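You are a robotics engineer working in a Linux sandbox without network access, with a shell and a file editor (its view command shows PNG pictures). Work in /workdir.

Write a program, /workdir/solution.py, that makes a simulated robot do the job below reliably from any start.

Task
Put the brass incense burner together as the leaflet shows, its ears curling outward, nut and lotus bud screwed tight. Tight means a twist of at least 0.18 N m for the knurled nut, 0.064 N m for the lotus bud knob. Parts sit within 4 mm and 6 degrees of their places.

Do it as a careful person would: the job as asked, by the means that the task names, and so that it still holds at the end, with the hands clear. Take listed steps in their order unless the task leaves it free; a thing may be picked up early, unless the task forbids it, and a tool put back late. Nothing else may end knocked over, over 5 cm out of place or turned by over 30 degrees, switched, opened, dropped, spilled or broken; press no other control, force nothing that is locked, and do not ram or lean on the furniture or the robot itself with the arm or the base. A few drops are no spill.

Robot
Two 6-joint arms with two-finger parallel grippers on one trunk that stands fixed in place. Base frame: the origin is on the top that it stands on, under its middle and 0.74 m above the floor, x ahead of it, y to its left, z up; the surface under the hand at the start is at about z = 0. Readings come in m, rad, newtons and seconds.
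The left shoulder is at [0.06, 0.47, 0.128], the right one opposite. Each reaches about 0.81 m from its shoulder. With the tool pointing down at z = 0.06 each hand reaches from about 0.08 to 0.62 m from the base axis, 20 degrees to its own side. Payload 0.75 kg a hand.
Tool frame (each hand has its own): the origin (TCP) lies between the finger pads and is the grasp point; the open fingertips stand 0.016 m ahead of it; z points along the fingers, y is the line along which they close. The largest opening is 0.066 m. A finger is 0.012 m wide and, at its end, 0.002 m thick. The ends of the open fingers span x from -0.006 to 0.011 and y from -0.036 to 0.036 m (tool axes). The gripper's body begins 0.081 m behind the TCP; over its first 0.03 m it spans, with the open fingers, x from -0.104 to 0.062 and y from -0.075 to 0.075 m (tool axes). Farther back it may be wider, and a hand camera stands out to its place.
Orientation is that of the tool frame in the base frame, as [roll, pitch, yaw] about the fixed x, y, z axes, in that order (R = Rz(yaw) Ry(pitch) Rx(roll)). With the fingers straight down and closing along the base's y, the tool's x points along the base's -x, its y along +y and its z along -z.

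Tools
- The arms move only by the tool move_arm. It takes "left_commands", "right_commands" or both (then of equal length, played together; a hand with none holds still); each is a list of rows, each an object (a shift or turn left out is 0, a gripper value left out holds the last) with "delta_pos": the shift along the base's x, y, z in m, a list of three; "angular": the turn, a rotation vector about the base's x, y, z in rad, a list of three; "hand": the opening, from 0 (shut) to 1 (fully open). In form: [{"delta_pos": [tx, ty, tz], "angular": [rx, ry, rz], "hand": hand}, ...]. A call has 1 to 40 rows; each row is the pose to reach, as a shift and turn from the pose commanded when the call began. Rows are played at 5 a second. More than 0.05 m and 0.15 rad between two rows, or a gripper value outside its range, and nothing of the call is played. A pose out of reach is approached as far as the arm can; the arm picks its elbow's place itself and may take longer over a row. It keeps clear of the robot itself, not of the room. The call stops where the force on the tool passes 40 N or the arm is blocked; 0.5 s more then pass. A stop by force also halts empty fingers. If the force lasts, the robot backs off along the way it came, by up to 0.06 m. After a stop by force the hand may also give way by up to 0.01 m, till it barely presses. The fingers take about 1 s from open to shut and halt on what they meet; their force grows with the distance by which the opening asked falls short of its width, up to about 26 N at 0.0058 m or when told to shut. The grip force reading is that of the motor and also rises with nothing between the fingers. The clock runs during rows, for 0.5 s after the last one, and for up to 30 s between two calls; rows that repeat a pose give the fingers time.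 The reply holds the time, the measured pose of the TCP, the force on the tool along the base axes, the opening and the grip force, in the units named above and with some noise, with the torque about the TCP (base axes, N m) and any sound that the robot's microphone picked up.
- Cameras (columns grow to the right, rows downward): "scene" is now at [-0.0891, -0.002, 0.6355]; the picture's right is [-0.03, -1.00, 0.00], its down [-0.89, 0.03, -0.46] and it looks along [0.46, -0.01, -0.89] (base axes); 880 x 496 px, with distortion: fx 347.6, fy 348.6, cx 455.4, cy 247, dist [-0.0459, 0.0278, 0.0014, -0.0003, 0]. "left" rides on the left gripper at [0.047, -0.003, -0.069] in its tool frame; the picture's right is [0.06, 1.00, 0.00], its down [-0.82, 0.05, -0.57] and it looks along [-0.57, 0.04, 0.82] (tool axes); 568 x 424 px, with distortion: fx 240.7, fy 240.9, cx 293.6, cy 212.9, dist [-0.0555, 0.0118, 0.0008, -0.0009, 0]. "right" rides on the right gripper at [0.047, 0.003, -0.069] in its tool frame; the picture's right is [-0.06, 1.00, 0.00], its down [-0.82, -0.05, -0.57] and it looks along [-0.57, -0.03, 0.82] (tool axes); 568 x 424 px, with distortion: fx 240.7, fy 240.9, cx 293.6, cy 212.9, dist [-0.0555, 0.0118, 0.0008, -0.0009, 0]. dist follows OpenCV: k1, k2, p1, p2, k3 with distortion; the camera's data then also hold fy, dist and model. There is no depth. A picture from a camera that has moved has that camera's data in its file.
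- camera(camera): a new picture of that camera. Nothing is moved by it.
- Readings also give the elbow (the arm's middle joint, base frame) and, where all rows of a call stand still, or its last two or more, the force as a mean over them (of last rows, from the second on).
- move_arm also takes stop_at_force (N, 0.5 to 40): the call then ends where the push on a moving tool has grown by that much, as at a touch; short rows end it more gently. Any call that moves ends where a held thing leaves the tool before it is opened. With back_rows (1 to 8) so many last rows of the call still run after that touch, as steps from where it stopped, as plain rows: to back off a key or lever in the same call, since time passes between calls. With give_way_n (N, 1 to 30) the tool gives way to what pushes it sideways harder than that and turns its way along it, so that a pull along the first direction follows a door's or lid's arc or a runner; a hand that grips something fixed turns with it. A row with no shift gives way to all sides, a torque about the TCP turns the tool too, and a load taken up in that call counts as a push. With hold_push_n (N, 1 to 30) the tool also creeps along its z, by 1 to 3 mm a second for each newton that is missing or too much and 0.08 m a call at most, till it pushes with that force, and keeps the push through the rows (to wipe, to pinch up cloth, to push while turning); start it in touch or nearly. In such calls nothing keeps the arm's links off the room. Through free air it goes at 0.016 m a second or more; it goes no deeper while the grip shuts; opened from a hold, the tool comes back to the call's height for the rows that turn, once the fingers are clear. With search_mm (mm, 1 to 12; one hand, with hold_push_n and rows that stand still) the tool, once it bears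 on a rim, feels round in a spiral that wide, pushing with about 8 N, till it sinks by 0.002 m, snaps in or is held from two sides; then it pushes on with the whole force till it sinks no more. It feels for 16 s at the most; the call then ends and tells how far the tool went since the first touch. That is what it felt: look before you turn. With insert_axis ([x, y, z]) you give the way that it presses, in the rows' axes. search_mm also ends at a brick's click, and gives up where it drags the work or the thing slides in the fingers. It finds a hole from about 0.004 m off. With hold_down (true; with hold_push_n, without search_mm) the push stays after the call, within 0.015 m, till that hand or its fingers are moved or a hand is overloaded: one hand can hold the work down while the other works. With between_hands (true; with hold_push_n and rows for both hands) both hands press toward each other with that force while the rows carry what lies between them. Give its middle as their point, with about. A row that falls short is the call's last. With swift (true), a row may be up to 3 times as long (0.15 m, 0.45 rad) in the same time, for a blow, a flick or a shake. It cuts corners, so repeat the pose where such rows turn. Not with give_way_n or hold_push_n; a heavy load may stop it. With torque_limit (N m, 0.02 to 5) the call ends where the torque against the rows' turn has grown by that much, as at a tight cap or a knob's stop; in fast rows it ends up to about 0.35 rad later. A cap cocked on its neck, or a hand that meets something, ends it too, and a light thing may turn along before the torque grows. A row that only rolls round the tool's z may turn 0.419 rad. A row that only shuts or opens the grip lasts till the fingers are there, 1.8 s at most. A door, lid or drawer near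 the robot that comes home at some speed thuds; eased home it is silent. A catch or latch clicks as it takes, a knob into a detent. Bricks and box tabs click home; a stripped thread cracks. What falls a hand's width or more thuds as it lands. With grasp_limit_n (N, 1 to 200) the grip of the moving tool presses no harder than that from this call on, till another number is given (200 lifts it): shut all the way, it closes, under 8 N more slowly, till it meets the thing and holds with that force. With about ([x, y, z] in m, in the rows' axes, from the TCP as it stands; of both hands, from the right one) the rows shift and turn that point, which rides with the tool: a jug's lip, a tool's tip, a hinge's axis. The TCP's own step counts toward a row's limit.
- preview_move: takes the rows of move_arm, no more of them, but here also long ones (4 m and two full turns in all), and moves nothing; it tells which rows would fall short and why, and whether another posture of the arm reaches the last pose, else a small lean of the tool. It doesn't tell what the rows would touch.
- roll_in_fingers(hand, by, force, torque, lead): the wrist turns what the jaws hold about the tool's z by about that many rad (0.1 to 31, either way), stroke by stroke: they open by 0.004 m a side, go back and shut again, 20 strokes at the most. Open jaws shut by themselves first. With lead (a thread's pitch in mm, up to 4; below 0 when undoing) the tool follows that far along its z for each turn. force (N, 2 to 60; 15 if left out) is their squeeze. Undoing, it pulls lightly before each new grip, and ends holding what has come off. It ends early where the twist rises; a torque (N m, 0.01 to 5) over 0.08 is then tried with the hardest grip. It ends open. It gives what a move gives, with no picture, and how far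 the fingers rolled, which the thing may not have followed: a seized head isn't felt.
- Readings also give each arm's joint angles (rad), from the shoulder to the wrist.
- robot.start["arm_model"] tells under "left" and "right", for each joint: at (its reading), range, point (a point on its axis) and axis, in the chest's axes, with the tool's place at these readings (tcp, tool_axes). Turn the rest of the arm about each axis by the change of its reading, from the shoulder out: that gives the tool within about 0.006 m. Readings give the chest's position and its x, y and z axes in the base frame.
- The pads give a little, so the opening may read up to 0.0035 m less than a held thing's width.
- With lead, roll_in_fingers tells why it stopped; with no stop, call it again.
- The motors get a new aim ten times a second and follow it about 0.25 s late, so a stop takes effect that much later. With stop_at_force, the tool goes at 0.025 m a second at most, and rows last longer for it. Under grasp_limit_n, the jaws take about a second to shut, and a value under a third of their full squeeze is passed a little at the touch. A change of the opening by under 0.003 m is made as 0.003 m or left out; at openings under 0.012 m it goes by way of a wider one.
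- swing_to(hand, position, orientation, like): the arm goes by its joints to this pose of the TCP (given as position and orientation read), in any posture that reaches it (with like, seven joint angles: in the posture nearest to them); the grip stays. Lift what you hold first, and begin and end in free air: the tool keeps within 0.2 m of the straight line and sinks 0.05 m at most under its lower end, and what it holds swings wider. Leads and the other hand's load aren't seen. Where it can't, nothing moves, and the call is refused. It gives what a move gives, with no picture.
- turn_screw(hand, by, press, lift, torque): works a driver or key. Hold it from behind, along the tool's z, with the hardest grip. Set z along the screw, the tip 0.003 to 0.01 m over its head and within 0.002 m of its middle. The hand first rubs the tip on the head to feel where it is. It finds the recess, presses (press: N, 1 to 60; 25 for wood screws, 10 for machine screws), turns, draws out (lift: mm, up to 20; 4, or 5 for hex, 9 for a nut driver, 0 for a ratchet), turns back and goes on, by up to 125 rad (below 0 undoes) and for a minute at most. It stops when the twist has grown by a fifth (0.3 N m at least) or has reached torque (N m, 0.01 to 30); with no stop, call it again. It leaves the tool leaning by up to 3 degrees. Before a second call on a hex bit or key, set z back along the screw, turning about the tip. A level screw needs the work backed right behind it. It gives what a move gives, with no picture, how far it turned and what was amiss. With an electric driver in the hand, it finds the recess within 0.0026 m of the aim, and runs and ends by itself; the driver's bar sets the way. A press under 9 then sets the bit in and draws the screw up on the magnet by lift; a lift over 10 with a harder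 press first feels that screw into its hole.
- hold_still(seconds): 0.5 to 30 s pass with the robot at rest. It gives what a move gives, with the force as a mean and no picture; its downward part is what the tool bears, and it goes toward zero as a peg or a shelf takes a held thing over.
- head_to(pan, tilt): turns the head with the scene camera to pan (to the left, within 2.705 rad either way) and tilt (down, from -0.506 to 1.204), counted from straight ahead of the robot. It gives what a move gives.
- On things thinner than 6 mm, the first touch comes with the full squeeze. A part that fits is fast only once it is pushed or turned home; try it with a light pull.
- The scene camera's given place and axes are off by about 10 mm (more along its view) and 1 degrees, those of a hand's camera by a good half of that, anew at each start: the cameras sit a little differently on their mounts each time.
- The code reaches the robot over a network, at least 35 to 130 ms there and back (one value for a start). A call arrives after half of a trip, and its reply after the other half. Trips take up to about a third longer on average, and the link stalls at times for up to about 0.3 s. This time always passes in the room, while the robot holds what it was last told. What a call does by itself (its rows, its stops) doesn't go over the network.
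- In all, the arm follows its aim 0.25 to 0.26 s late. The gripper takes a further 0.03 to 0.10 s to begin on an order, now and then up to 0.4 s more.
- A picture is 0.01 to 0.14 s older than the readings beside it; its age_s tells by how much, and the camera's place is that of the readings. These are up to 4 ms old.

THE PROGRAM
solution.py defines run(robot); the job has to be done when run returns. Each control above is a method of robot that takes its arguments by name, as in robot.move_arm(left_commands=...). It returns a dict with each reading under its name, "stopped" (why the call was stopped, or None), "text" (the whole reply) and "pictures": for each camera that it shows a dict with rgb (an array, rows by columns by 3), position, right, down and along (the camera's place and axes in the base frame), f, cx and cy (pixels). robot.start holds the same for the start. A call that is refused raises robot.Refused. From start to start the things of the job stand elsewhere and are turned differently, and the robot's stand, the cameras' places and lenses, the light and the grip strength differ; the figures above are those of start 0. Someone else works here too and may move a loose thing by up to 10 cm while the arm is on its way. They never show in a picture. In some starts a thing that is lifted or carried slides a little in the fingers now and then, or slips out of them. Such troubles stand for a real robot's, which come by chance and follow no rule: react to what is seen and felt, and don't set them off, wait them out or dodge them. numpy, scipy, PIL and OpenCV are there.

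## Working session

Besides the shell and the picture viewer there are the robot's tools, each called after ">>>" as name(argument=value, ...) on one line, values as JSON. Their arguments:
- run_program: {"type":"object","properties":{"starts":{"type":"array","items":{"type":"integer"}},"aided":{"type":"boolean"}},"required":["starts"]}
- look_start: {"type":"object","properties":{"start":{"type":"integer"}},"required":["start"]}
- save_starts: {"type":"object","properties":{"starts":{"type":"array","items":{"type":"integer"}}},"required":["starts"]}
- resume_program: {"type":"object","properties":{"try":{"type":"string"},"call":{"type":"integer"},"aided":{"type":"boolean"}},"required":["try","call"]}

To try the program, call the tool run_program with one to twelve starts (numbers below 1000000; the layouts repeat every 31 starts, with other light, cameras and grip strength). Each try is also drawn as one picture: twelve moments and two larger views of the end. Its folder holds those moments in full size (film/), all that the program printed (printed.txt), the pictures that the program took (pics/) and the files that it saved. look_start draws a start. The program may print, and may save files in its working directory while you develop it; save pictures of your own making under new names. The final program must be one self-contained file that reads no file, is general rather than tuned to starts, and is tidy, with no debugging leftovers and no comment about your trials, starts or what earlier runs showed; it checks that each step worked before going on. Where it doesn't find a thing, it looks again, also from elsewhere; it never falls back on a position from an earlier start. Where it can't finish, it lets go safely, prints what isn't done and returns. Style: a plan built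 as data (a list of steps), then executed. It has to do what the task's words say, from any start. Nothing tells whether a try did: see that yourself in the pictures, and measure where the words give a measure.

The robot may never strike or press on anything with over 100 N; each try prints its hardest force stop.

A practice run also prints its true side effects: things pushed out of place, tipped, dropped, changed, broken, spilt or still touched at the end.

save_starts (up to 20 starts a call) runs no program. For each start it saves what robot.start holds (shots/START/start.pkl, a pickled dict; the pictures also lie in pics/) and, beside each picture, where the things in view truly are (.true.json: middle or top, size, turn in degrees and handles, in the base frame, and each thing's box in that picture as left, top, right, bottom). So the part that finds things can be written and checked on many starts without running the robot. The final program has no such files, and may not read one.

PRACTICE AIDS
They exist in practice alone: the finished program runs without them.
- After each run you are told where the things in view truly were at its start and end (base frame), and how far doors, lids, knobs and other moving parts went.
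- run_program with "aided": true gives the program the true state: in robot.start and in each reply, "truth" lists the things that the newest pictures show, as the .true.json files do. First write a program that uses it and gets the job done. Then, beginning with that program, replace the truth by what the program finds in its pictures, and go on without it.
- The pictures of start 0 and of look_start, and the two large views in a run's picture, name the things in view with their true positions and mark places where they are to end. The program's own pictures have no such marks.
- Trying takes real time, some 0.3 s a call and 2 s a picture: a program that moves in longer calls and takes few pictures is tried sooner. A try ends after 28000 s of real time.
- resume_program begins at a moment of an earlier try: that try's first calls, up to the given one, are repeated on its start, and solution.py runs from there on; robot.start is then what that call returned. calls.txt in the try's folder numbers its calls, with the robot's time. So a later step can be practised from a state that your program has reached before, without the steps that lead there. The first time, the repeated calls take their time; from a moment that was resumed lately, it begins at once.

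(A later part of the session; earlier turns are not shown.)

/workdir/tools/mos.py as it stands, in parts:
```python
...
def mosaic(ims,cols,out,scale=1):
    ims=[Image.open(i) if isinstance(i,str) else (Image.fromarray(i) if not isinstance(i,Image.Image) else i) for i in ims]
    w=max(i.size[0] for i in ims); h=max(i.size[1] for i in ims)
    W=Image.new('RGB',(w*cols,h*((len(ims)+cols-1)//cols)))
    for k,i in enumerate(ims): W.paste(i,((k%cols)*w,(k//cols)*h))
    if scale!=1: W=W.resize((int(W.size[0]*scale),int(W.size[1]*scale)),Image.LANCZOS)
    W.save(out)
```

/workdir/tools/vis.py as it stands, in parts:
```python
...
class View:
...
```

```bash
cd /workdir; cat tools/vis.py tools/bundle.py tools/fing.py tools/ov.py tools/mos.py
```

```text
import numpy as np, cv2
from functools import cached_property
def rotvec(w): return cv2.Rodrigues(np.asarray(w,float))[0]
def logrot(R): return cv2.Rodrigues(np.ascontiguousarray(R))[0].ravel()
def unit(a): return a/(np.linalg.norm(a,axis=-1,keepdims=True)+1e-12)
def ramp(x,lo,hi): return np.clip((x-lo)/(hi-lo),0,1)
class View:
    def __init__(s,pic):
        s.rgb=pic['rgb']; s.img=cv2.GaussianBlur(s.rgb.astype(np.float32),(0,0),0.6)
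        s.f=np.array([pic['f'],pic['fy']]); s.c0=np.array([pic['cx'],pic['cy']]); s.dist=np.array(pic['dist'])
        U,_,V=np.linalg.svd(np.array([pic['right'],pic['down'],pic['along']]).T)
        s.R=U@V; s.p=np.array(pic['position'],float); s.h,s.w=s.rgb.shape[:2]
        r,g,b=s.img.transpose(2,0,1); green=(g>1.12*r)&(g>1.12*b)&(g>30)
        s.cloth=np.median(s.img[green],0) if green.sum()>500 else np.array([90.,115,82])
        s.maps={}
    @cached_property
    def warmth(s):
        r,g,b=(s.img*(np.array([90,115,82])/115*s.cloth[1]/s.cloth).astype(np.float32)).transpose(2,0,1)
        return (r-b)/(r+g+b+30)
    @cached_property
    def brass(s):
        r,g,b=s.img.transpose(2,0,1)
        return np.maximum(ramp(s.warmth,0.12,0.3),ramp(r,170,210)*ramp(r-g,-15,-3)).astype(np.float32)
    @cached_property
    def dark(s):
        return (ramp(s.img[...,1]/s.cloth[1],0.8,0.55)*ramp(s.warmth,0.25,0.15)).astype(np.float32)
    def pix(s,X):
        z=np.maximum(X[...,2],1e-3); x=X[...,0]/z; y=X[...,1]/z; r=np.minimum(x*x+y*y,3.0); k1,k2,p1,p2,_=s.dist
        g=1+r*(k1+k2*r)
        return np.stack([x*g+2*p1*x*y+p2*(r+2*x*x),y*g+p1*(r+2*y*y)+2*p2*x*y],-1)*s.f+s.c0
    def proj(s,W): return s.pix((np.asarray(W)-s.p)@s.R)
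    def rays(s,uv):
        K=np.array([[s.f[0],0,s.c0[0]],[0,s.f[1],s.c0[1]],[0,0,1]])
        n=cv2.undistortPoints(np.asarray(uv,float).reshape(-1,1,2),K,s.dist).reshape(-1,2)
        return np.c_[n,np.ones(len(n))]
    def sample(s,img,uv):
        uv=uv.astype(np.float32)
        return cv2.remap(img,uv[...,0],uv[...,1],cv2.INTER_LINEAR,borderMode=cv2.BORDER_REPLICATE)
    def normals(s,W,T):
        uv=s.proj(W); t=unit(s.proj(W+1e-4*T)-uv)
        return uv,np.c_[t[:,1],-t[:,0]]
    def edge_maps(s,stuff):
        if stuff not in s.maps:
            M=getattr(s,stuff); m=cv2.dilate(s.img,np.ones((3,3)))+25
            gx,gy=(cv2.Sobel(s.img,cv2.CV_32F,a,1-a,scale=0.25)/m for a in(1,0))
            xx,yy,xy=(gx*gx).sum(2),(gy*gy).sum(2),(gx*gy).sum(2)
            G=[np.sqrt(np.maximum(np.cos(a)**2*xx+np.sin(a)**2*yy+np.sin(2*a)*xy,0)).astype(np.float32) for a in np.arange(8)*np.pi/8]
            G=[ramp(G[k]-G[(k+4)%8],0.01,0.15) for k in range(8)]
            shift=lambda a,d:cv2.warpAffine(M,np.float32([[1,0,-d*np.cos(a)],[0,1,-d*np.sin(a)]]),(s.w,s.h),borderMode=cv2.BORDER_REPLICATE)
            S=[shift(k*np.pi/8,2) for k in range(16)]
            E=[G[k%8]*S[(k+8)%16]*(1-0.7*S[k]) for k in range(16)]+[0.7*G[k]*np.minimum(S[k],S[k+8]) for k in range(8)]
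            s.maps[stuff]=np.stack([np.pad(cv2.GaussianBlur(e,(0,0),1.2),1) for e in E])
        return s.maps[stuff]
def crossings(segs,X,d):
    a,b=segs[:,0],segs[:,1]
    dz=b[:,1]-a[:,1]; dz=np.where(abs(dz)<1e-6,1e-6,dz); k=(b[:,0]-a[:,0])/dz
    r0=a[:,0]+k*(X[:,2:]-a[:,1]); r1=k*d[:,2:]
    A=(d[:,:2]**2).sum(1)[:,None]-r1**2; B=(X[:,:2]*d[:,:2]).sum(1)[:,None]-r0*r1; C=(X[:,:2]**2).sum(1)[:,None]-r0**2
    D=B*B-A*C; S=np.sqrt(np.maximum(D,0)); out=[]
    for t in((-B+S)/A,(-B-S)/A):
        u=(X[:,2:]+t*d[:,2:]-a[:,1])/dz
        out.append(np.where((D>0)&(u>=0)&(u<=1),t,-np.inf))
    return np.hstack(out).max(1)
def contour(prof,c,step=0.002,sharp=()):
    e=prof[1:]-prof[:-1]; ln=np.linalg.norm(e,axis=1); n=np.c_[e[:,1],-e[:,0]]/ln[:,None]
    rc=np.hypot(c[0],c[1]); ac=np.arctan2(c[1],c[0]); out=[]
    k=n[:,0]*prof[:-1,0]+n[:,1]*(prof[:-1,1]-c[2])
    for i in range(len(e)):
        if abs(k[i])<n[i,0]*rc:
            m=max(int(ln[i]/step+.5),1); u=(np.arange(m)+.5)/m; a=np.arccos(k[i]/(n[i,0]*rc))
            for sg in(1,-1): out.append(np.c_[np.full(m,i),u,np.full(m,ac+sg*a),np.ones(m)])
        if prof[i,0]>5e-4:
            m=max(int(2*np.pi*prof[i,0]/step),16); a=np.arange(m)*2*np.pi/m
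            f0,f1=(n[j,0]*rc*np.cos(a)>k[j] for j in(i-1,i))
            keep=(f0!=f1)|(f0&(i in sharp))
            out.append(np.c_[np.full(m,i),np.zeros(m),ac+a,np.zeros(m)][keep])
    return np.concatenate(out)
def points(prof,K):
    i=K[:,0].astype(int); e=prof[i+1]-prof[i]; rz=prof[i]+K[:,1:2]*e; ca,sa=np.cos(K[:,2]),np.sin(K[:,2])
    X=np.c_[rz[:,0]*ca,rz[:,0]*sa,rz[:,1]]; e=unit(e)
    T=np.where(K[:,3:]==1,np.c_[e[:,0]*ca,e[:,0]*sa,e[:,1]],np.c_[-sa,ca,0*sa])
    return X,T
def classify(hit,X,T,c):
    d=unit(c-X); o=np.cross(d,T)*0.0012/(np.linalg.norm(np.cross(d,T),axis=1)[:,None]+1e-9)
    seen=hit(X,d)<0.0015
    a,b=(np.isfinite(hit(X+sg*o,d)) for sg in(1,-1))
    return seen,np.where((a&~b)[:,None],-T,T),a!=b
def find_edges(v,uv,n,outer,reach,stuff):
    s=np.arange(-reach-2.5,reach+2.51,0.5); t=np.c_[-n[:,1],n[:,0]]
    base=uv[:,None]+s[None,:,None]*n[:,None]
    I=sum(v.sample(v.img,base+o*t[:,None]) for o in(-1,0,1))/3; M=v.sample(getattr(v,stuff),base)
    g=np.linalg.norm((I[:,5:-3]-I[:,3:-5])/(np.maximum(I[:,5:-3],I[:,3:-5]).mean(1,keepdims=True)+25),axis=2); s=s[4:-4]
    gate=np.where(outer[:,None],M[:,:-8]*(1-0.7*M[:,8:]),np.minimum(M[:,:-8],M[:,8:]))[:,1:-1]
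    pk=(g[:,1:-1]>=g[:,2:])&(g[:,1:-1]>g[:,:-2])
    q=pk*gate*ramp(g[:,1:-1],0.015,0.09)
    j=(q*(1+np.minimum(g[:,1:-1],.3))*np.exp(-0.5*(s[1:-1]/(0.6*reach))**2)).argmax(1); i=np.arange(len(uv)); a,b,c=g[i,j],g[i,j+1],g[i,j+2]
    off=s[j+1]+0.25*np.clip((a-c)/np.minimum(a-2*b+c,-1e-9),-1,1)
    return off,q[i,j]*(uv[:,0]>2)*(uv[:,0]<v.w-3)*(uv[:,1]>2)*(uv[:,1]<v.h-3)
def coarse(v,X,T,outer,R,t,rng,scales=(0.94,1,1.06),stuff='brass'):
    E=v.edge_maps(stuff); found=[]; g=np.arange(-rng,rng+1,2)
    k=np.linspace(0,len(X)-1,min(len(X),160)).astype(int); W,T,outer=X[k]@R.T+t,T[k]@R.T,outer[k]
    mid=W.mean(0)
    for sc in scales:
        dt=(mid-v.p)*(sc-1); uv,n=v.normals(W+dt,T)
        b=np.round(np.arctan2(n[:,1],n[:,0])/(np.pi/8)).astype(int); b=np.where(outer,b%16,16+b%8)
        x=np.clip(np.round(uv[:,0])[:,None].astype(int)+g+1,0,v.w+1); y=np.clip(np.round(uv[:,1])[:,None].astype(int)+g+1,0,v.h+1)
        S=E[b[:,None,None],y[:,:,None],x[:,None,:]].mean(0); m=(mid+dt-v.p)@v.R
        for j,i in np.argwhere((S>=cv2.dilate(S,np.ones((5,5))))&(S>0.8*S.max()))[:8]:
            found.append((S[j,i],t+dt+v.R@(v.rays(v.pix(m)+[g[i],g[j]])[0]*m[2]-m)))
    return sorted(found,key=lambda f:-f[0])
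def lin(v,X,T,outer,R,t,reach,stuff='brass'):
    W=X@R.T; uv,n=v.normals(W+t,T@R.T)
    off,w=find_edges(v,uv,n,outer,reach,stuff)
    G=np.stack([((v.proj(W+t+1e-5*e)-uv)*n).sum(1)/1e-5 for e in np.eye(3)],1)
    w=w/(1+(off/max(0.3*reach,0.5))**2)
    return G,np.c_[G,np.cross(W,G)],off,w,uv
def refine(v,feat,R0,t0,t,R=None,st=0.01,sr=0.04,reaches=(6,4,3,2,2),stuff='brass'):
    R=R0 if R is None else R; pr=np.r_[[st**-2]*3,[sr**-2]*3]
    for k,reach in enumerate(reaches):
        if k in(0,2): X,T,outer=feat(R.T@(v.p-t))
        G,J,off,w,uv=lin(v,X,T,outer,R,t,reach,stuff); a=w*min(1,60/len(w))*(4/reach)**2
        x=np.linalg.solve(J.T@(J*a[:,None])+np.diag(pr),J.T@(a*off)-pr*np.r_[t-t0,logrot(R@R0.T)])
        t=t+x[:3]; R=rotvec(x[3:])@R
    return w.mean(),R,t,uv
def fit(v,feat,R0,t0,rng=36,scales=(.9,.95,1,1.05,1.1),tries=4,shakes=14,stuff='brass',**k):
    X,T,outer=feat(R0.T@(v.p-t0)); mid=X.mean(0); dice=np.random.default_rng(0)
    best=max((refine(v,feat,R0,t0,t,stuff=stuff,**k) for _,t in coarse(v,X,T,outer,R0,t0,rng,scales,stuff)[:tries]),key=lambda f:f[0])
    for i in range(shakes):
        R=rotvec(dice.normal(0,k.get('sr',0.04),3)*[1,1,0.5])@(best[1] if i%2 else R0); m=best[1]@mid+best[2]; d=m-v.p
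        t=m-R@mid+dice.normal(0,2,3)*np.linalg.norm(d)/v.f[0]+d*dice.normal(0,0.02)
        best=max(best,refine(v,feat,R0,t0,t,R,stuff=stuff,**dict(k,reaches=(4,3,2,2))),key=lambda f:f[0])
    return best
import sys; sys.path.insert(0,'/workdir/tools')
from ov import *
np.set_printoptions(precision=2,suppress=True,linewidth=200)
SPEC={
'foot':("[(0,0),(58,0),(66,z1),(66,z2),(r3,z3),(rr,z3),(rr,z4),(r5,80),(0,80)]",dict(z1=1,z2=8,r3=30,z3=22,rr=4,z4=78,r5=3),(3,4,5,7)),
'stem':("[(rh,0),(r1,0),(r2,z2),(r2,36-z2),(r1,36),(rh,36),(rh,0)]",dict(rh=6.5,r1=18,r2=25,z2=13),(0,1,4,5)),
'bowl':("[(rh,0),(20,0),(r0,4),(r1,12),(r2,20),(56,z2),(r3,37),(r4,44),(r5,48),(r6,56),(ri,56),(ri,30),(40,16),(24,zf),(rh,zf),(rh,0)]",dict(rh=4.6,r0=35,r1=47,r2=53,z2=27,r3=54,r4=50,r5=50,r6=50,ri=46,zf=4),(9,10,14)),
'neck':("[(ri,zb),(rs0,zb),(rs0,0),(rs,0),(rs,zc),(54,zc),(54,z1),(ro,z2),(ro,28),(rt,28),(ri,zt),(ri,zb)]",dict(ri=24,rt=25.5,zt=26,zb=6,zc=5,rs0=41,rs=45,z1=9,ro=28.5,z2=11),(0,1,2,3,4,5,6,7,8,9)),
'cup':("[(0,0),(r0,0),(r1,z1),(r1,z2),(27.5,z2),(27.5,36),(ri,36),(ri,za),(0,za)]",dict(r0=20,r1=23,z1=4,z2=20,ri=25,za=31),(4,5,6)),
'lid':("[(0,0),(36,0),(36,z0),(r1,z1),(r1,z2),(r3,z3),(rb,z4),(rb,z5),(rs,z5),(rs,71),(1.5,73),(0,73)]",dict(z0=3,r1=33.5,z1=6,z2=32,r3=24,z3=42,rb=11,z4=49,z5=61,rs=3),(6,7,8)),
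'nut':("[(rh,10),(rh,0),(r1,0),(r1,z1),(r2,z1),(r2,39),(0,39)]",dict(rh=4.5,r1=9.5,z1=18,r2=13.3),(1,2,3,4,5)),
'knob':("[(rh,8),(rh,0),(r1,0),(r1,z1),(r2,z2),(r3,z3),(r4,35),(0,42)]",dict(rh=3,r1=9.5,z1=7,r2=13.3,z2=17,r3=12,z3=26,r4=6),(1,2)),
}
def mk(n,p): return np.array(eval(SPEC[n][0],dict(p)),float)/1e3
def feats(n,prof,c,step=0.002):
    K=contour(prof,c,step,SPEC[n][2]); X,T=points(prof,K); segs=np.stack([prof[:-1],prof[1:]],1)
    seen,T,outer=classify(lambda X,d:crossings(segs,X,d),X,T,c)
    return X[seen],T[seen],outer[seen],K[seen]
def samples(n,runs):
    S=[]
    for run in runs:
        L=pickle.load(open(f'/workdir/runs/{run}/log.pkl','rb'))
        for i,(c,k,r) in enumerate(L):
            if c!='camera' or k['camera']=='scene': continue
            o=[o for o in r['truth'] if o['name'].endswith(n)]
            if not o or not k['tag'] or n not in k['tag']: continue
            o=o[0]
            if o['centre'][2]>0.045 and (o['tilt']>4): continue
            v=View(r['pictures'][k['camera']]); R,t=pose_of(o)
            u=v.proj(o['centre'])
            if u[1]<30 or (o['centre'][2]<.045 and v.p[2]>.15 and 'side' in k['tag']) or ('under' in k['tag'] and o['centre'][2]<.045): continue
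            S.append(dict(v=v,R=R,t=t,R0=R,t0=t,id=f'{run[:3]}{run[-1]}:{i}',cam=k['camera'],state=r['state'],run=run))
    return S
def bundle(n,S,its=16):
    p=dict(SPEC[n][1]); names=list(p); p0=np.array([p[k] for k in names],float)
    for it in range(its):
        prof=mk(n,p); m=len(names); H=np.zeros((m+6*len(S),)*2); b=np.zeros(len(H))
        if it in(0,7):
            for s in S: s['q'],s['R'],s['t'],_=fit(s['v'],lambda c:feats(n,prof,c)[:3],s['R0'],s['t0'],50); s['v'].maps={}
        reach=[5,4,4,3,3,3,3,3,3,3][it] if it<10 else 2
        for j,s in enumerate(S):
            X,T,outer,K=feats(n,prof,s['R'].T@(s['v'].p-s['t']),0.0015)
            G,J,off,w,uv=lin(s['v'],X,T,outer,s['R'],s['t'],reach); s['uv']=[uv[outer][::2],uv[~outer][::2]]; s['q']=w.mean(); w=w*s['q']**2
            Jp=np.stack([(((points(mk(n,dict(p,**{k:p[k]+.01})),K)[0]-X)@s['R'].T)*G).sum(1)/.01 for k in names],1)
            A=np.c_[Jp,J]; ix=np.r_[:m,m+6*j:m+6*j+6]
            H[np.ix_(ix,ix)]+=A.T@(A*w[:,None]); b[ix]+=A.T@(w*off)
            pr=np.r_[[1/.01**2]*3,[1/.03**2]*3]; ix=ix[m:]
            H[ix,ix]+=pr; b[ix]-=pr*np.r_[s['t']-s['t0'],logrot(s['R']@s['R0'].T)]
        pr=.3
        H[range(m),range(m)]+=pr; b[:m]-=pr*(np.array([p[k] for k in names])-p0)
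        x=np.linalg.solve(H,b)
        for k,dx in zip(names,x): p[k]+=dx
        for j,s in enumerate(S):
            s['t']=s['t']+x[m+6*j:m+6*j+3]; s['R']=rotvec(x[m+6*j+3:m+6*j+6])@s['R']
    return p
if __name__=='__main__':
    ims=[]
    for n in sys.argv[2:]:
        S=samples(n,['006_start0','008_start0','009_start7','009_start1'])
        p=bundle(n,S); print(n,len(S),{k:round(float(x),1) for k,x in p.items()},np.round([s['q'] for s in S],1))
        pickle.dump([{k:x for k,x in s.items() if k!='v'}|dict(cp=s['v'].p,cR=s['v'].R) for s in S],open(f'/workdir/view/fit_{n}.pkl','wb'))
        for s in S[::max(1,len(S)//int(sys.argv[1]))][:int(sys.argv[1])]:
            im=draw(s['v'],s['uv'],290,8); cv2.putText(im,s['id'],(2,12),0,.45,(255,255,255)); ims.append(im)
    mosaic(ims,6,'/workdir/view/a.png')
import sys; sys.path.insert(0,'/workdir/tools')
from ov import *
np.set_printoptions(precision=2,suppress=True,linewidth=200)
def fpts(p,w):
    A,B,C,D=p[0:3],p[3:6],np.r_[p[6:8],-30],np.r_[p[8:10],-25]
    X=[];T=[]
    for s in(1,-1):
        for a,b,u in((D,A,np.linspace(0,.96,30)),(A,B,np.linspace(.15,.85,12)),(B,C,np.linspace(.04,1,30))):
            P=(a+(b-a)*u[:,None])/1e3+[0,w/2,0]; X.append(P*[1,s,1]); T.append(np.tile(-s*unit(b-a)*[1,s,1],(len(u),1)))
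    return np.concatenate(X),np.concatenate(T)
S=[]
def add(pic,st,h,key):
    v=View(pic); p,R=P(st,h); v.p=R.T@(v.p-p); v.R=R.T@v.R; S.append(dict(v=v,w=st[h+'_gripper_width'],key=key))
for s in range(31):
    st=pickle.load(open(f'/workdir/shots/{s}/start.pkl','rb'))
    for h in('left','right'): add(st['pictures'][h],st,h,(s,h))
L=pickle.load(open('/workdir/runs/008_start0/log.pkl','rb'))
for i in(151,154,179,182,156,161,189):
    r=L[i][2]; h=L[i][1]['camera']; add(r['pictures'][h],r['state'],h,(0,h))
for s in S[:2]+S[-3:]: print(s['v'].p*1e3,s['v'].R.T.round(4).tolist(),s['w'])
keys=sorted({s['key'] for s in S}); E={k:(np.eye(3),np.zeros(3)) for k in keys}
p=np.array([7,0,16,-4,0,14,-15,0,20,22.]); p0=p.copy()
for s in S[:62]:
    X,T=fpts(p,s['w']); E[s['key']]=(np.eye(3),coarse(s['v'],X,T,np.ones(len(X),bool),np.eye(3),np.zeros(3),30,(.94,.97,1,1.03,1.06),'dark')[0][1])
for reach in [14,14,12,10,8,8,6,5,4,3,3,2,2,2,2,2]:
    m=10; H=np.zeros((m+6*len(keys),)*2); b=np.zeros(len(H))
    for s in S:
        R,t=E[s['key']]; X,T=fpts(p,s['w']); G,J,off,w,uv=lin(s['v'],X,T,np.ones(len(X),bool),R,t,reach,'dark'); s['uv']=uv; s['q']=(w>.5).mean()
        if s['w']<.06: w=w*5
        Jp=np.stack([(((fpts(p+.01*e,s['w'])[0]-X)@R.T)*G).sum(1)/.01 for e in np.eye(10)],1)
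        j=keys.index(s['key']); A=np.c_[Jp,J]; ix=np.r_[:m,m+6*j:m+6*j+6]
        H[np.ix_(ix,ix)]+=A.T@(A*w[:,None]); b[ix]+=A.T@(w*off)
    for j,k in enumerate(keys):
        ix=np.r_[m+6*j:m+6*j+6]; pr=np.r_[[1/.003**2]*3,[1/.007**2]*3]*.3; H[ix,ix]+=pr; b[ix]-=pr*np.r_[E[k][1],logrot(E[k][0])]
    H[range(m),range(m)]+=.05; b[:m]-=.05*(p-p0)
    x=np.linalg.solve(H,b); p=p+x[:m]
    for j,k in enumerate(keys): E[k]=(rotvec(x[m+6*j+3:m+6*j+6])@E[k][0],E[k][1]+x[m+6*j:m+6*j+3])
print(p,np.array([s['q'] for s in S]))
A=np.array([np.r_[E[k][1]*1e3,np.degrees(logrot(E[k][0]))] for k in keys]); print(A.mean(0),A.std(0),abs(A).max(0)); print(A[:4])
mosaic([draw(s['v'],[s['uv'][::2]],1,box=(0,100,568,424)) for s in S[:3]+S[-7:-4]],3,'/workdir/view/a.png')
import sys,pickle; sys.path.insert(0,'/workdir/tools')
from vis import *; from mos import *; from kin import *
def pose_of(o):
    n=o['name'].split()[-1]; c=np.array(o['centre']); H=o['size'][2]
    if o['tilt']>80 and n in('nut','knob'):
        R=Rz(np.radians(o['yaw']))@Ry(-np.pi/2)
    else: R=np.eye(3)
    return R,c-R[:,2]*H/2
def draw(v,uvs,zoom=3,pad=14,box=None):
    A=np.concatenate(uvs)
    x0,y0=np.maximum(A.min(0)-pad,0).astype(int); x1,y1=np.minimum(A.max(0)+pad,[v.w,v.h]).astype(int)
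    if box: x0,y0,x1,y1=box
    if zoom>20: zoom=zoom/max(x1-x0,y1-y0)
    im=cv2.resize(v.rgb[y0:y1,x0:x1],None,fx=zoom,fy=zoom,interpolation=cv2.INTER_CUBIC)
    for uv,col in zip(uvs,[(0,255,255),(255,0,255),(255,255,255),(255,0,0),(0,0,255)]*9):
        for u in uv: cv2.circle(im,tuple((((u-[x0,y0]+.5)*zoom-.5)*16).round().astype(int).tolist()),16,col,-1,cv2.LINE_AA,4)
    return im[::-1,::-1].copy()
import sys,glob
from PIL import Image
def mosaic(ims,cols,out,scale=1):
    ims=[Image.open(i) if isinstance(i,str) else (Image.fromarray(i) if not isinstance(i,Image.Image) else i) for i in ims]
    w=max(i.size[0] for i in ims); h=max(i.size[1] for i in ims)
    W=Image.new('RGB',(w*cols,h*((len(ims)+cols-1)//cols)))
    for k,i in enumerate(ims): W.paste(i,((k%cols)*w,(k//cols)*h))
    if scale!=1: W=W.resize((int(W.size[0]*scale),int(W.size[1]*scale)),Image.LANCZOS)
    W.save(out)
```

View /workdir/start0/pics/000_scene.png

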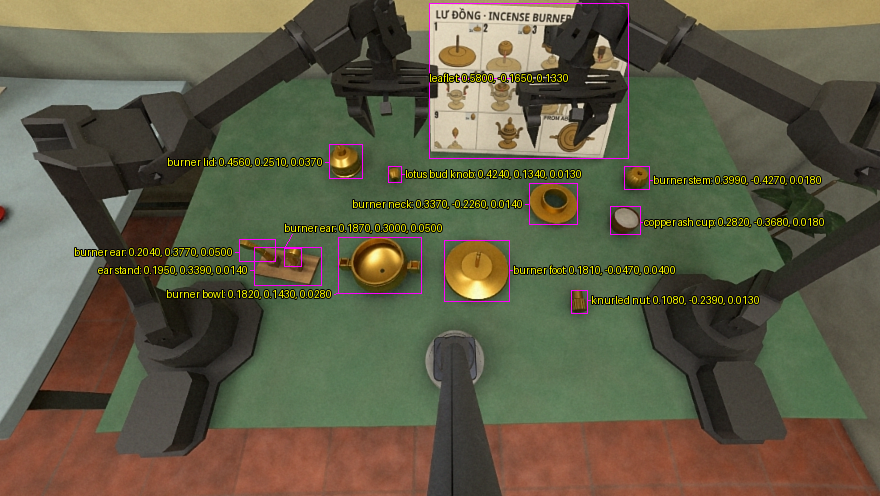

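```bash
cd /workdir; cat solution.py | tail -60; ls runs/008_start0 runs/008_start0/film; cat shots/0/pics/000_scene.true.json | head -80; python -c "
import pickle
for run in ['006_start0','008_start0','009_start7','009_start1']:
    L=pickle.load(open(f'runs/{run}/log.pkl','rb'))
    print(run,[(i,k['camera'][0],k['tag']) for i,(c,k,r) in enumerate(L) if c=='camera'])
"
```

```text
            n+=1
        for i in range(1,n+1,15): r=s.play(h,ps[i:i+15],hand,hold if i+15>n else 0)
        return r
    def settle(s,h,p,R,n=2):
        for i in range(n):
            pm,Rm=P(s.r,h); s.go(h,s.cmd[h][0]+(p-pm),R@Rm.T@s.cmd[h][1])
    def grip(s,h,v,**k):
        return s.play(h,[s.cmd[h]],v,2,**k)
    def shot(s,c,tag=None):
        r=s.call('camera',camera=c); s.log[-1]=('camera',dict(camera=c,tag=tag),dict(r,state={k:v for k,v in s.r.items() if k!='pictures'})); return r
    def save(s):
        pickle.dump(s.log,open('log.pkl','wb'))
def hand_points(width=0.066):
    P=[]
    for s in(-1,1):
        for z,x0,x1,t in((0.014,-0.004,0.009,0.003),(-0.005,-0.01,0.014,0.008),(-0.03,-0.018,0.022,0.018),(-0.06,-0.028,0.03,0.028)):
            P+=[(x,s*(width/2+u),z) for x in(x0,x1) for u in(0,t)]
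    P+=[(x,y,z) for z in(-0.081,-0.111) for x in(-0.035,0,0.04) for y in(-0.075,-0.04,0,0.04,0.075)]
    P+=[(x,y,z) for x,z in((-0.07,-0.085),(-0.104,-0.085),(-0.115,-0.125),(0.062,-0.081),(0.058,-0.06),(0.062,-0.11),(0.04,-0.16),(-0.06,-0.16),(0.03,-0.21),(-0.03,-0.21)) for y in(-0.025,0.025)]
    return np.array(P)
def clearance(h,p,R,obs,width=0.066):
    W=hand_points(width)@R.T+p; c=W[:,2].min()
    for x,y,r,top in obs:
        c=min(c,np.maximum(np.hypot(W[:,0]-x,W[:,1]-y)-r,W[:,2]-top).min())
    return c
def obstacles(truth):
    O=[(0,0,0.06,0.06),(0,0,0.045,0.7),(0.06,0.47,0.11,0.2),(0.06,-0.47,0.11,0.2)]
    for n,o in truth.items():
        c=o['centre']
        if n=='leaflet': O+=[(c[0],c[1]+d,0.11,0.27) for d in(-.16,-.08,0,.08,.16)]
        elif n=='foot': O+=[(c[0],c[1],0.066,0.02),(c[0],c[1],0.02,0.08)]
        else: O.append((c[0],c[1],max(o['size'][:2])/2+(.01 if n in('nut','knob') else 0),o['foot_top_z'][1]))
    return O
def run(robot):
    d=Dev(robot)
    try: main(d)
    finally: d.save()
def main(d):
    rng=np.random.default_rng(int(abs(d.r['left_position'][0])*1e4))
    home={'left':([0.27,0.42,0.24],tool(-0.2)),'right':([0.27,-0.42,0.24],tool(0.2))}
    for h in home: d.jgo(h,*home[h])
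    d.shot('scene','scene')
    jobs=[('foot',p,.17) for p in(0,0,.3,.6,.9,1.0)]+[('bowl',p,.16) for p in(0,0,.3,.6,.9,1.0,1.0)]+[('stand',p,.15) for p in(0,.3,.7,.9,.9)]+[(n,p,.12) for n in('lid','cup','neck','knob','nut','stem') for p in(0,.9)]
    for h in('right','left'):
      for n,pitch,dist in jobs:
        if (d.truth[n]['centre'][1]>0)!=(h=='left') and n not in('foot',): continue
        for it in range(600):
            c=np.array(d.truth[n]['centre'])+[0,0,0.02 if n=='stand' else 0]
            yaw=rng.uniform(-np.pi,np.pi) if n!='stand' or it>300 else np.radians(d.truth[n]['yaw'])+np.pi/2*rng.choice([-1,1] if pitch>.5 else [0,1,2,3])
            R=tool(yaw,pitch+rng.uniform(-.1,.1))
            ray=R@(np.array([-0.57,0,0.82])+(0.42 if pitch<.7 else .25)*np.array([0.82,0,0.57])); ray/=np.linalg.norm(ray)
            p=c-ray*dist*(1+it/1500)-R@[0.047,0,-0.069]; p[2]=max(p[2],0.045)
            up=np.array([p[0],p[1],0.19])
            qs=[d.ok(h,p+(up-p)*u,R) for u in(0,.5,1)]
            if any(q is None or abs(q[4])<0.35 or abs(q[3])>1.7 or abs(q[5])>2.6 for q in qs): continue
            if min(clearance(h,p+(up-p)*u,R,obstacles(d.truth)) for u in(0,.3,.6,1))>0.02: break
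        else: print('none',n,pitch); continue
        d.jgo(h,up,R); d.go(h,p,R); d.shot(h,d.truth[n]['name']); d.go(h,up,R)
        d.jgo(h,np.array([0.27,0.25 if h=='left' else -0.25,0.22]),tool(-0.8 if h=='left' else 0.8))
      d.jgo(h,*home[h])
runs/008_start0:
calls.txt
film
film.png
log.pkl
pics
printed.txt
solution.py

runs/008_start0/film:
00_0s.png
01_20s.png
02_38s.png
03_55s.png
04_79s.png
05_94s.png
06_123s.png
07_139s.png
08_172s.png
09_214s.png
10_253s.png
11_301s.png
{"time_s": 0.0, "things": [{"name": "burner foot", "centre": [0.181, -0.047, 0.04], "size": [0.132, 0.132, 0.08], "yaw": 111.0, "tilt": 0, "foot_top_z": [0.0, 0.08], "box": [444, 240, 509, 301]}, {"name": "burner stem", "centre": [0.399, -0.427, 0.018], "size": [0.05, 0.05, 0.036], "yaw": 64.0, "tilt": 0, "foot_top_z": [0.0, 0.036], "box": [624, 166, 649, 189]}, {"name": "burner bowl", "centre": [0.182, 0.143, 0.028], "size": [0.157, 0.112, 0.056], "yaw": -93.0, "tilt": 0, "foot_top_z": [0.0, 0.056], "box": [338, 237, 421, 293]}, {"name": "burner ear", "centre": [0.187, 0.3, 0.05], "size": [0.039, 0.011, 0.085], "yaw": -102.0, "tilt": 1, "foot_top_z": [0.008, 0.093], "box": [284, 248, 301, 266]}, {"name": "burner ear", "centre": [0.204, 0.377, 0.05], "size": [0.039, 0.011, 0.085], "yaw": 78.0, "tilt": 1, "foot_top_z": [0.008, 0.093], "box": [239, 239, 275, 261]}, {"name": "burner neck", "centre": [0.337, -0.226, 0.014], "size": [0.108, 0.108, 0.028], "yaw": -102.0, "tilt": 0, "foot_top_z": [0.0, 0.028], "box": [529, 183, 577, 224]}, {"name": "copper ash cup", "centre": [0.282, -0.368, 0.018], "size": [0.055, 0.055, 0.036], "yaw": 109.0, "tilt": 0, "foot_top_z": [0.0, 0.036], "box": [610, 206, 640, 234]}, {"name": "burner lid", "centre": [0.456, 0.251, 0.037], "size": [0.072, 0.072, 0.073], "yaw":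 105.0, "tilt": 0, "foot_top_z": [0.0, 0.073], "box": [329, 144, 362, 178]}, {"name": "knurled nut", "centre": [0.108, -0.239, 0.013], "size": [0.027, 0.027, 0.039], "yaw": -2.0, "tilt": 90, "foot_top_z": [0.0, 0.027], "box": [571, 290, 587, 313]}, {"name": "lotus bud knob", "centre": [0.424, 0.134, 0.013], "size": [0.027, 0.027, 0.042], "yaw": -170.0, "tilt": 90, "foot_top_z": [0.0, 0.027], "box": [388, 166, 401, 182]}, {"name": "leaflet", "centre": [0.58, -0.165, 0.133], "size": [0.42, 0.193, 0.265], "yaw": -94.0, "tilt": 0, "foot_top_z": [0.0, 0.265], "box": [429, 3, 628, 158]}, {"name": "ear stand", "centre": [0.195, 0.339, 0.014], "size": [0.12, 0.06, 0.028], "yaw": -102.0, "tilt": 0, "foot_top_z": [0.0, 0.028], "box": [254, 247, 321, 285]}]}006_start0 [(4, 'r', 'burner stem'), (8, 'r', 'burner stem'), (12, 'r', 'burner stem'), (16, 'r', 'copper ash cup'), (20, 'r', 'copper ash cup'), (24, 'r', 'copper ash cup'), (28, 'r', 'burner neck'), (32, 'r', 'burner neck'), (36, 'r', 'burner neck'), (40, 'r', 'knurled nut'), (44, 'r', 'knurled nut'), (48, 'r', 'knurled nut'), (52, 'r', 'burner foot'), (56, 'r', 'burner foot'), (60, 'r', 'burner foot'), (65, 'l', 'burner lid'), (69, 'l', 'burner lid'), (73, 'l', 'burner lid'), (77, 'l', 'lotus bud knob'), (81, 'l', 'lotus bud knob'), (85, 'l', 'burner bowl'), (89, 'l', 'burner bowl'), (93, 'l', 'burner bowl'), (97, 'l', 'burner bowl'), (101, 'l', 'ear stand'), (105, 'l', 'ear stand'), (109, 'l', 'ear stand')]
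008_start0 [(3, 's', None), (7, 's', None), (11, 'r', 'stem above'), (14, 'r', 'stem at'), (16, 'r', 'stem shut'), (20, 'l', 'stem side'), (21, 'r', 'stem held'), (23, 'l', 'stem side2'), (26, 'l', 'stem under'), (28, 'l', 'stem under2'), (35, 's', None), (39, 'r', 'neck above'), (42, 'r', 'neck at'), (44, 'r', 'neck shut'), (48, 'l', 'neck side'), (49, 'r', 'neck held'), (51, 'l', 'neck side2'), (54, 'l', 'neck under'), (56, 'l', 'neck under2'), (63, 's', None), (67, 'r', 'nut above'), (70, 'r', 'nut at'), (72, 'r', 'nut shut'), (76, 'l', 'nut side'), (77, 'r', 'nut held'), (79, 'l', 'nut side2'), (82, 'l', 'nut under'), (84, 'l', 'nut under2'), (91, 's', None), (95, 'l', 'lid above'), (98, 'l', 'lid at'), (100, 'l', 'lid shut'), (104, 'r', 'lid side'), (105, 'l', 'lid held'), (107, 'r', 'lid side2'), (110, 'r', 'lid under'), (112, 'r', 'lid under2'), (119, 's', None), (123, 'l', 'knob above'), (126, 'l', 'knob at'), (128, 'l', 'knob shut'), (132, 'r', 'knob side'), (133, 'l', 'knob held'), (135, 'r', 'knob side2'), (138, 'r', 'knob under'), (140, 'r', 'knob under2'), (147, 's', None), (151, 'l', 'bowl above'), (154, 'l', 'bowl at'), (156, 'l', 'bowl shut'), (160, 'r', 'bowl side'), (161, 'l', 'bowl held'), (163, 'r', 'bowl side2'), (166, 'r', 'bowl under'), (168, 'r', 'bowl under2'), (175, 's', None), (179, 'l', 'ear above'), (182, 'l', 'ear at'), (184, 'l', 'ear shut'), (188, 'r', 'ear side'), (189, 'l', 'ear held'), (191, 'r', 'ear side2'), (194, 'r', 'ear under'), (196, 'r', 'ear under2')]
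009_start7 [(3, 's', 'scene'), (7, 'r', 'burner foot'), (14, 'r', 'burner foot'), (21, 'r', 'burner foot'), (27, 'r', 'burner foot'), (33, 'r', 'burner foot'), (39, 'r', 'burner foot'), (44, 'r', 'copper ash cup'), (49, 'r', 'copper ash cup'), (54, 'r', 'burner neck'), (59, 'r', 'burner neck'), (64, 'r', 'burner stem'), (69, 'r', 'burner stem'), (75, 'l', 'burner foot'), (80, 'l', 'burner foot'), (85, 'l', 'burner foot'), (90, 'l', 'burner foot'), (95, 'l', 'burner bowl'), (101, 'l', 'burner bowl'), (107, 'l', 'burner bowl'), (112, 'l', 'burner bowl'), (117, 'l', 'burner bowl'), (122, 'l', 'burner bowl'), (128, 'l', 'burner bowl'), (134, 'l', 'ear stand'), (139, 'l', 'ear stand'), (144, 'l', 'ear stand'), (149, 'l', 'ear stand'), (155, 'l', 'ear stand'), (161, 'l', 'burner lid'), (166, 'l', 'burner lid'), (171, 'l', 'lotus bud knob'), (176, 'l', 'knurled nut')]
009_start1 [(3, 's', 'scene'), (7, 'r', 'burner foot'), (13, 'r', 'burner foot'), (18, 'r', 'burner foot'), (23, 'r', 'burner foot'), (28, 'r', 'burner foot'), (33, 'r', 'burner foot'), (39, 'r', 'burner bowl'), (45, 'r', 'burner bowl'), (50, 'r', 'burner bowl'), (55, 'r', 'burner bowl'), (60, 'r', 'burner bowl'), (66, 'r', 'burner bowl'), (72, 'r', 'burner bowl'), (77, 'r', 'ear stand'), (82, 'r', 'ear stand'), (87, 'r', 'ear stand'), (93, 'r', 'ear stand'), (99, 'r', 'ear stand'), (104, 'r', 'burner lid'), (109, 'r', 'burner lid'), (116, 'l', 'burner foot'), (122, 'l', 'burner foot'), (127, 'l', 'burner foot'), (132, 'l', 'burner foot'), (137, 'l', 'burner foot'), (143, 'l', 'burner foot'), (149, 'l', 'copper ash cup'), (154, 'l', 'copper ash cup'), (159, 'l', 'burner neck'), (165, 'l', 'burner neck'), (171, 'l', 'lotus bud knob'), (177, 'l', 'lotus bud knob'), (183, 'l', 'knurled nut'), (188, 'l', 'knurled nut'),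 (193, 'l', 'burner stem'), (198, 'l', 'burner stem')]
```

```bash
cd /workdir; cat > /tmp/a.py <<'E'
import sys; sys.path.insert(0,'/workdir/tools')
from ov import *
ims=[]
for run,idx in(('009_start7',[134,139,144,149,155]),('009_start1',[77,82,87,93,99]),('006_start0',[101,105])):
    L=pickle.load(open(f'runs/{run}/log.pkl','rb'))
    for i in idx:
        c,k,r=L[i]; v=View(r['pictures'][k['camera']])
        im=v.rgb[::-1,::-1].copy(); cv2.putText(im,f'{run}:{i}',(2,12),0,.45,(255,255,255)); ims.append(im)
mosaic(ims,3,'view/a.png')
E
python /tmp/a.py
```

```text
(no output)
```

View /workdir/view/a.png

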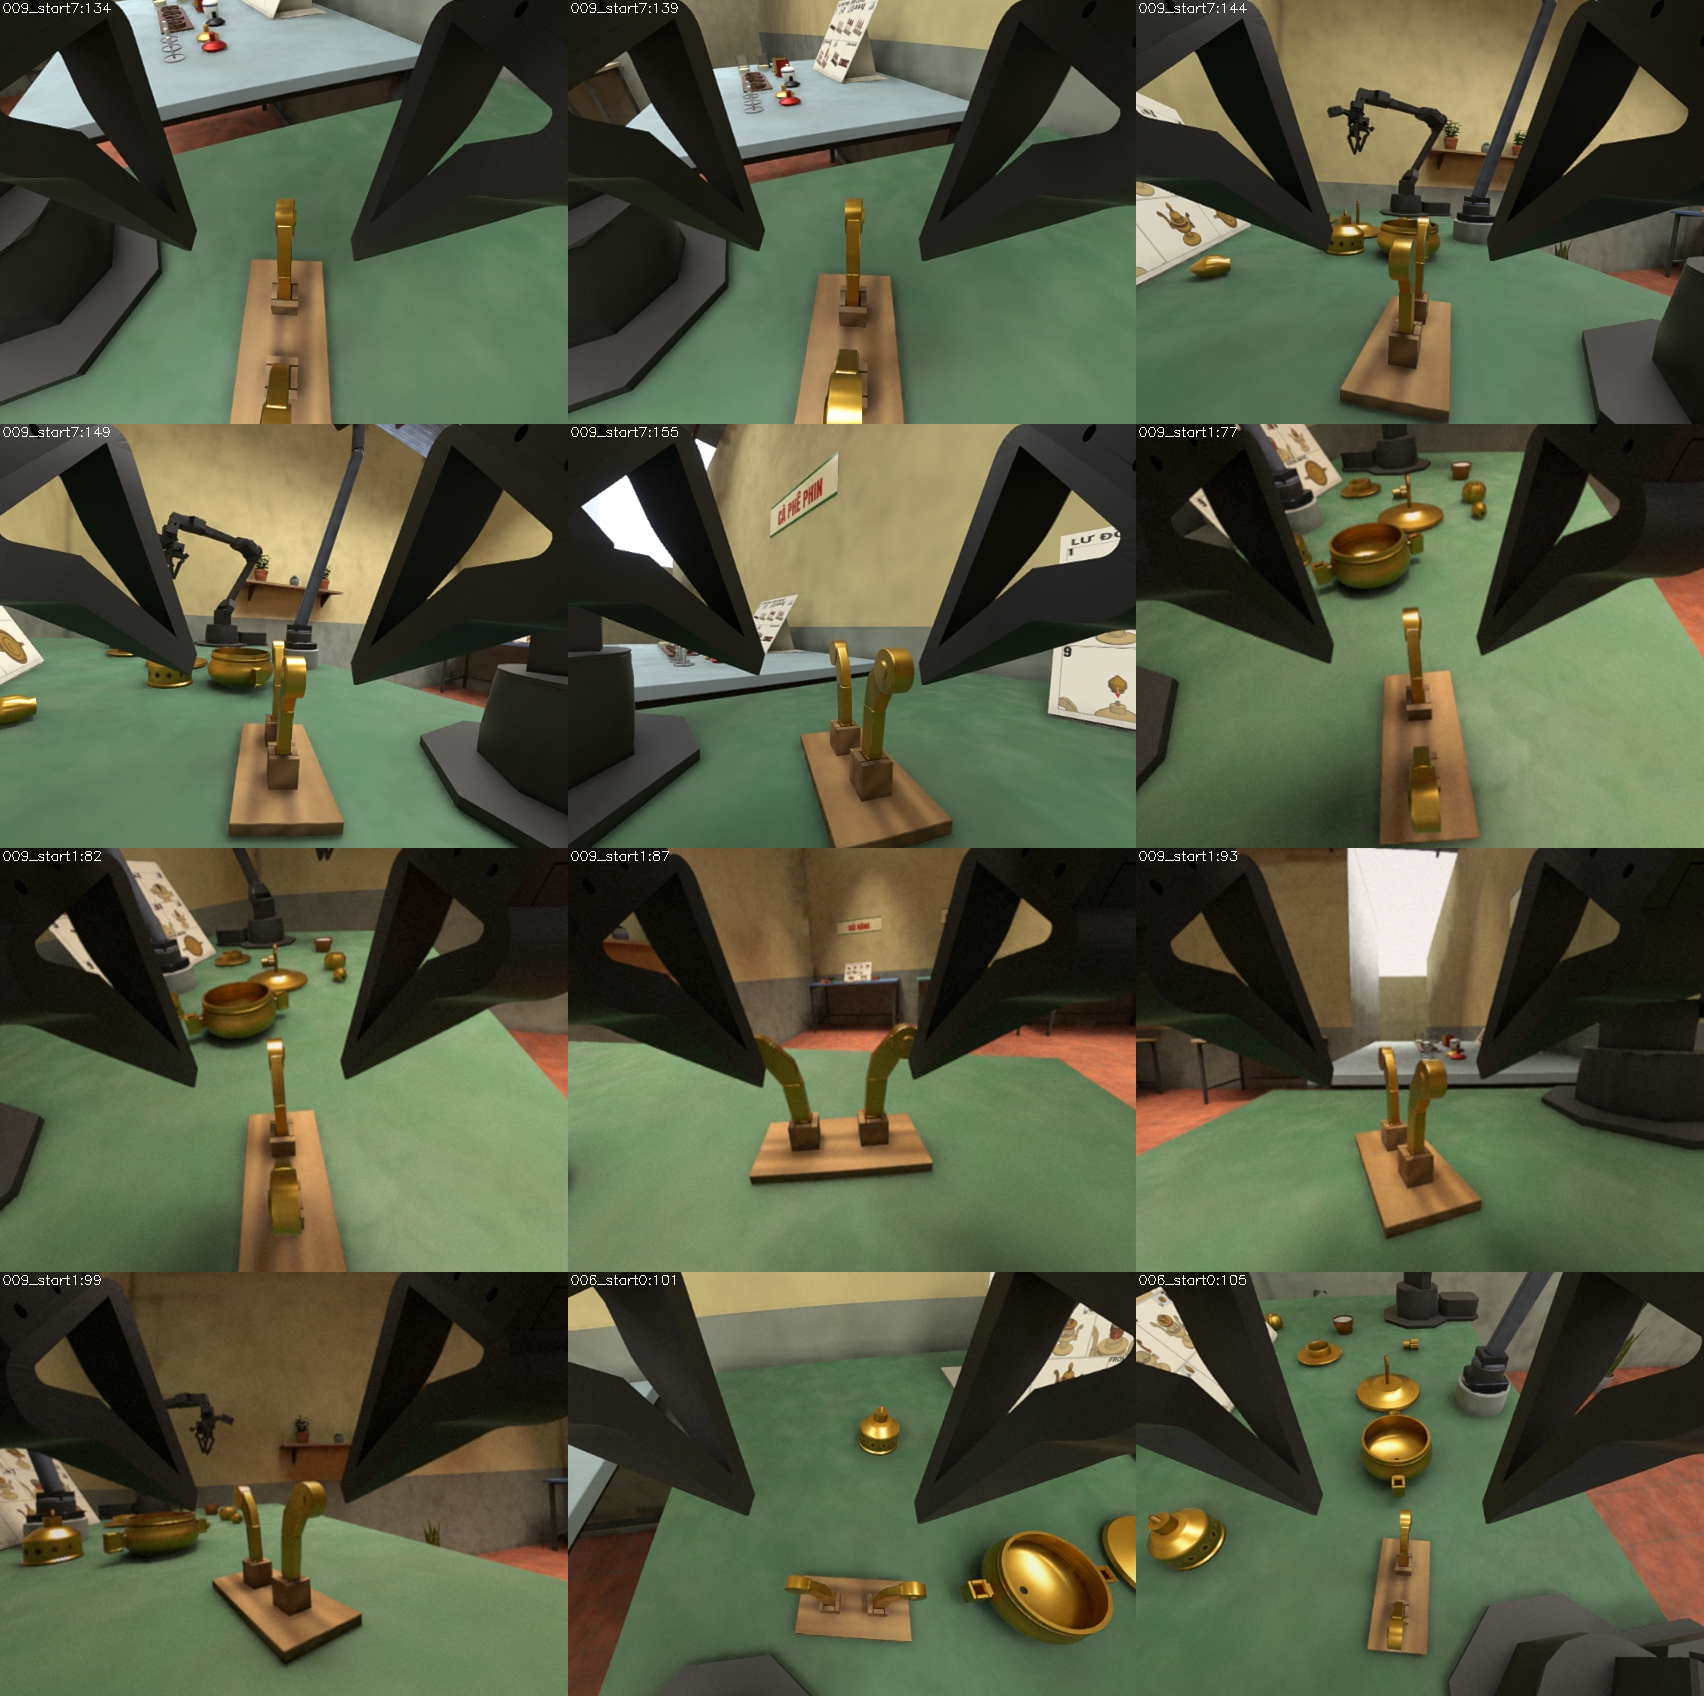

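```bash
cd /workdir; cat > /tmp/a.py <<'E'
import sys; sys.path.insert(0,'/workdir/tools')
from ov import *
def crop(run,i,box,z):
    L=pickle.load(open(f'runs/{run}/log.pkl','rb')); c,k,r=L[i]
    im=r['pictures'][k['camera']]['rgb'][::-1,::-1][box[1]:box[3],box[0]:box[2]]
    im=(255*(im/255.)**0.7).astype(np.uint8)
    return cv2.resize(im,None,fx=z,fy=z,interpolation=cv2.INTER_CUBIC)
mosaic([crop('009_start1',87,(170,160,380,345),4),crop('009_start7',155,(210,205,400,390),4),crop('006_start0',101,(205,280,380,380),4.8),crop('006_start0',101,(380,240,568,390),4.5)],2,'view/a.png')
ims=[]
for run,idx in(('009_start7',[95,101,107,112,117,122,128]),('009_start1',[39,45,50,55,60])):
    L=pickle.load(open(f'runs/{run}/log.pkl','rb'))
    for i in idx:
        c,k,r=L[i]; v=View(r['pictures'][k['camera']])
        im=v.rgb[::-1,::-1][170:,130:440].copy(); im=cv2.resize(im,None,fx=1.5,fy=1.5,interpolation=cv2.INTER_CUBIC); cv2.putText(im,f'{run}:{i}',(2,12),0,.45,(255,255,255)); ims.append(im)
mosaic(ims,4,'view/b.png')
E
python /tmp/a.py
```

```text
(no output)
```

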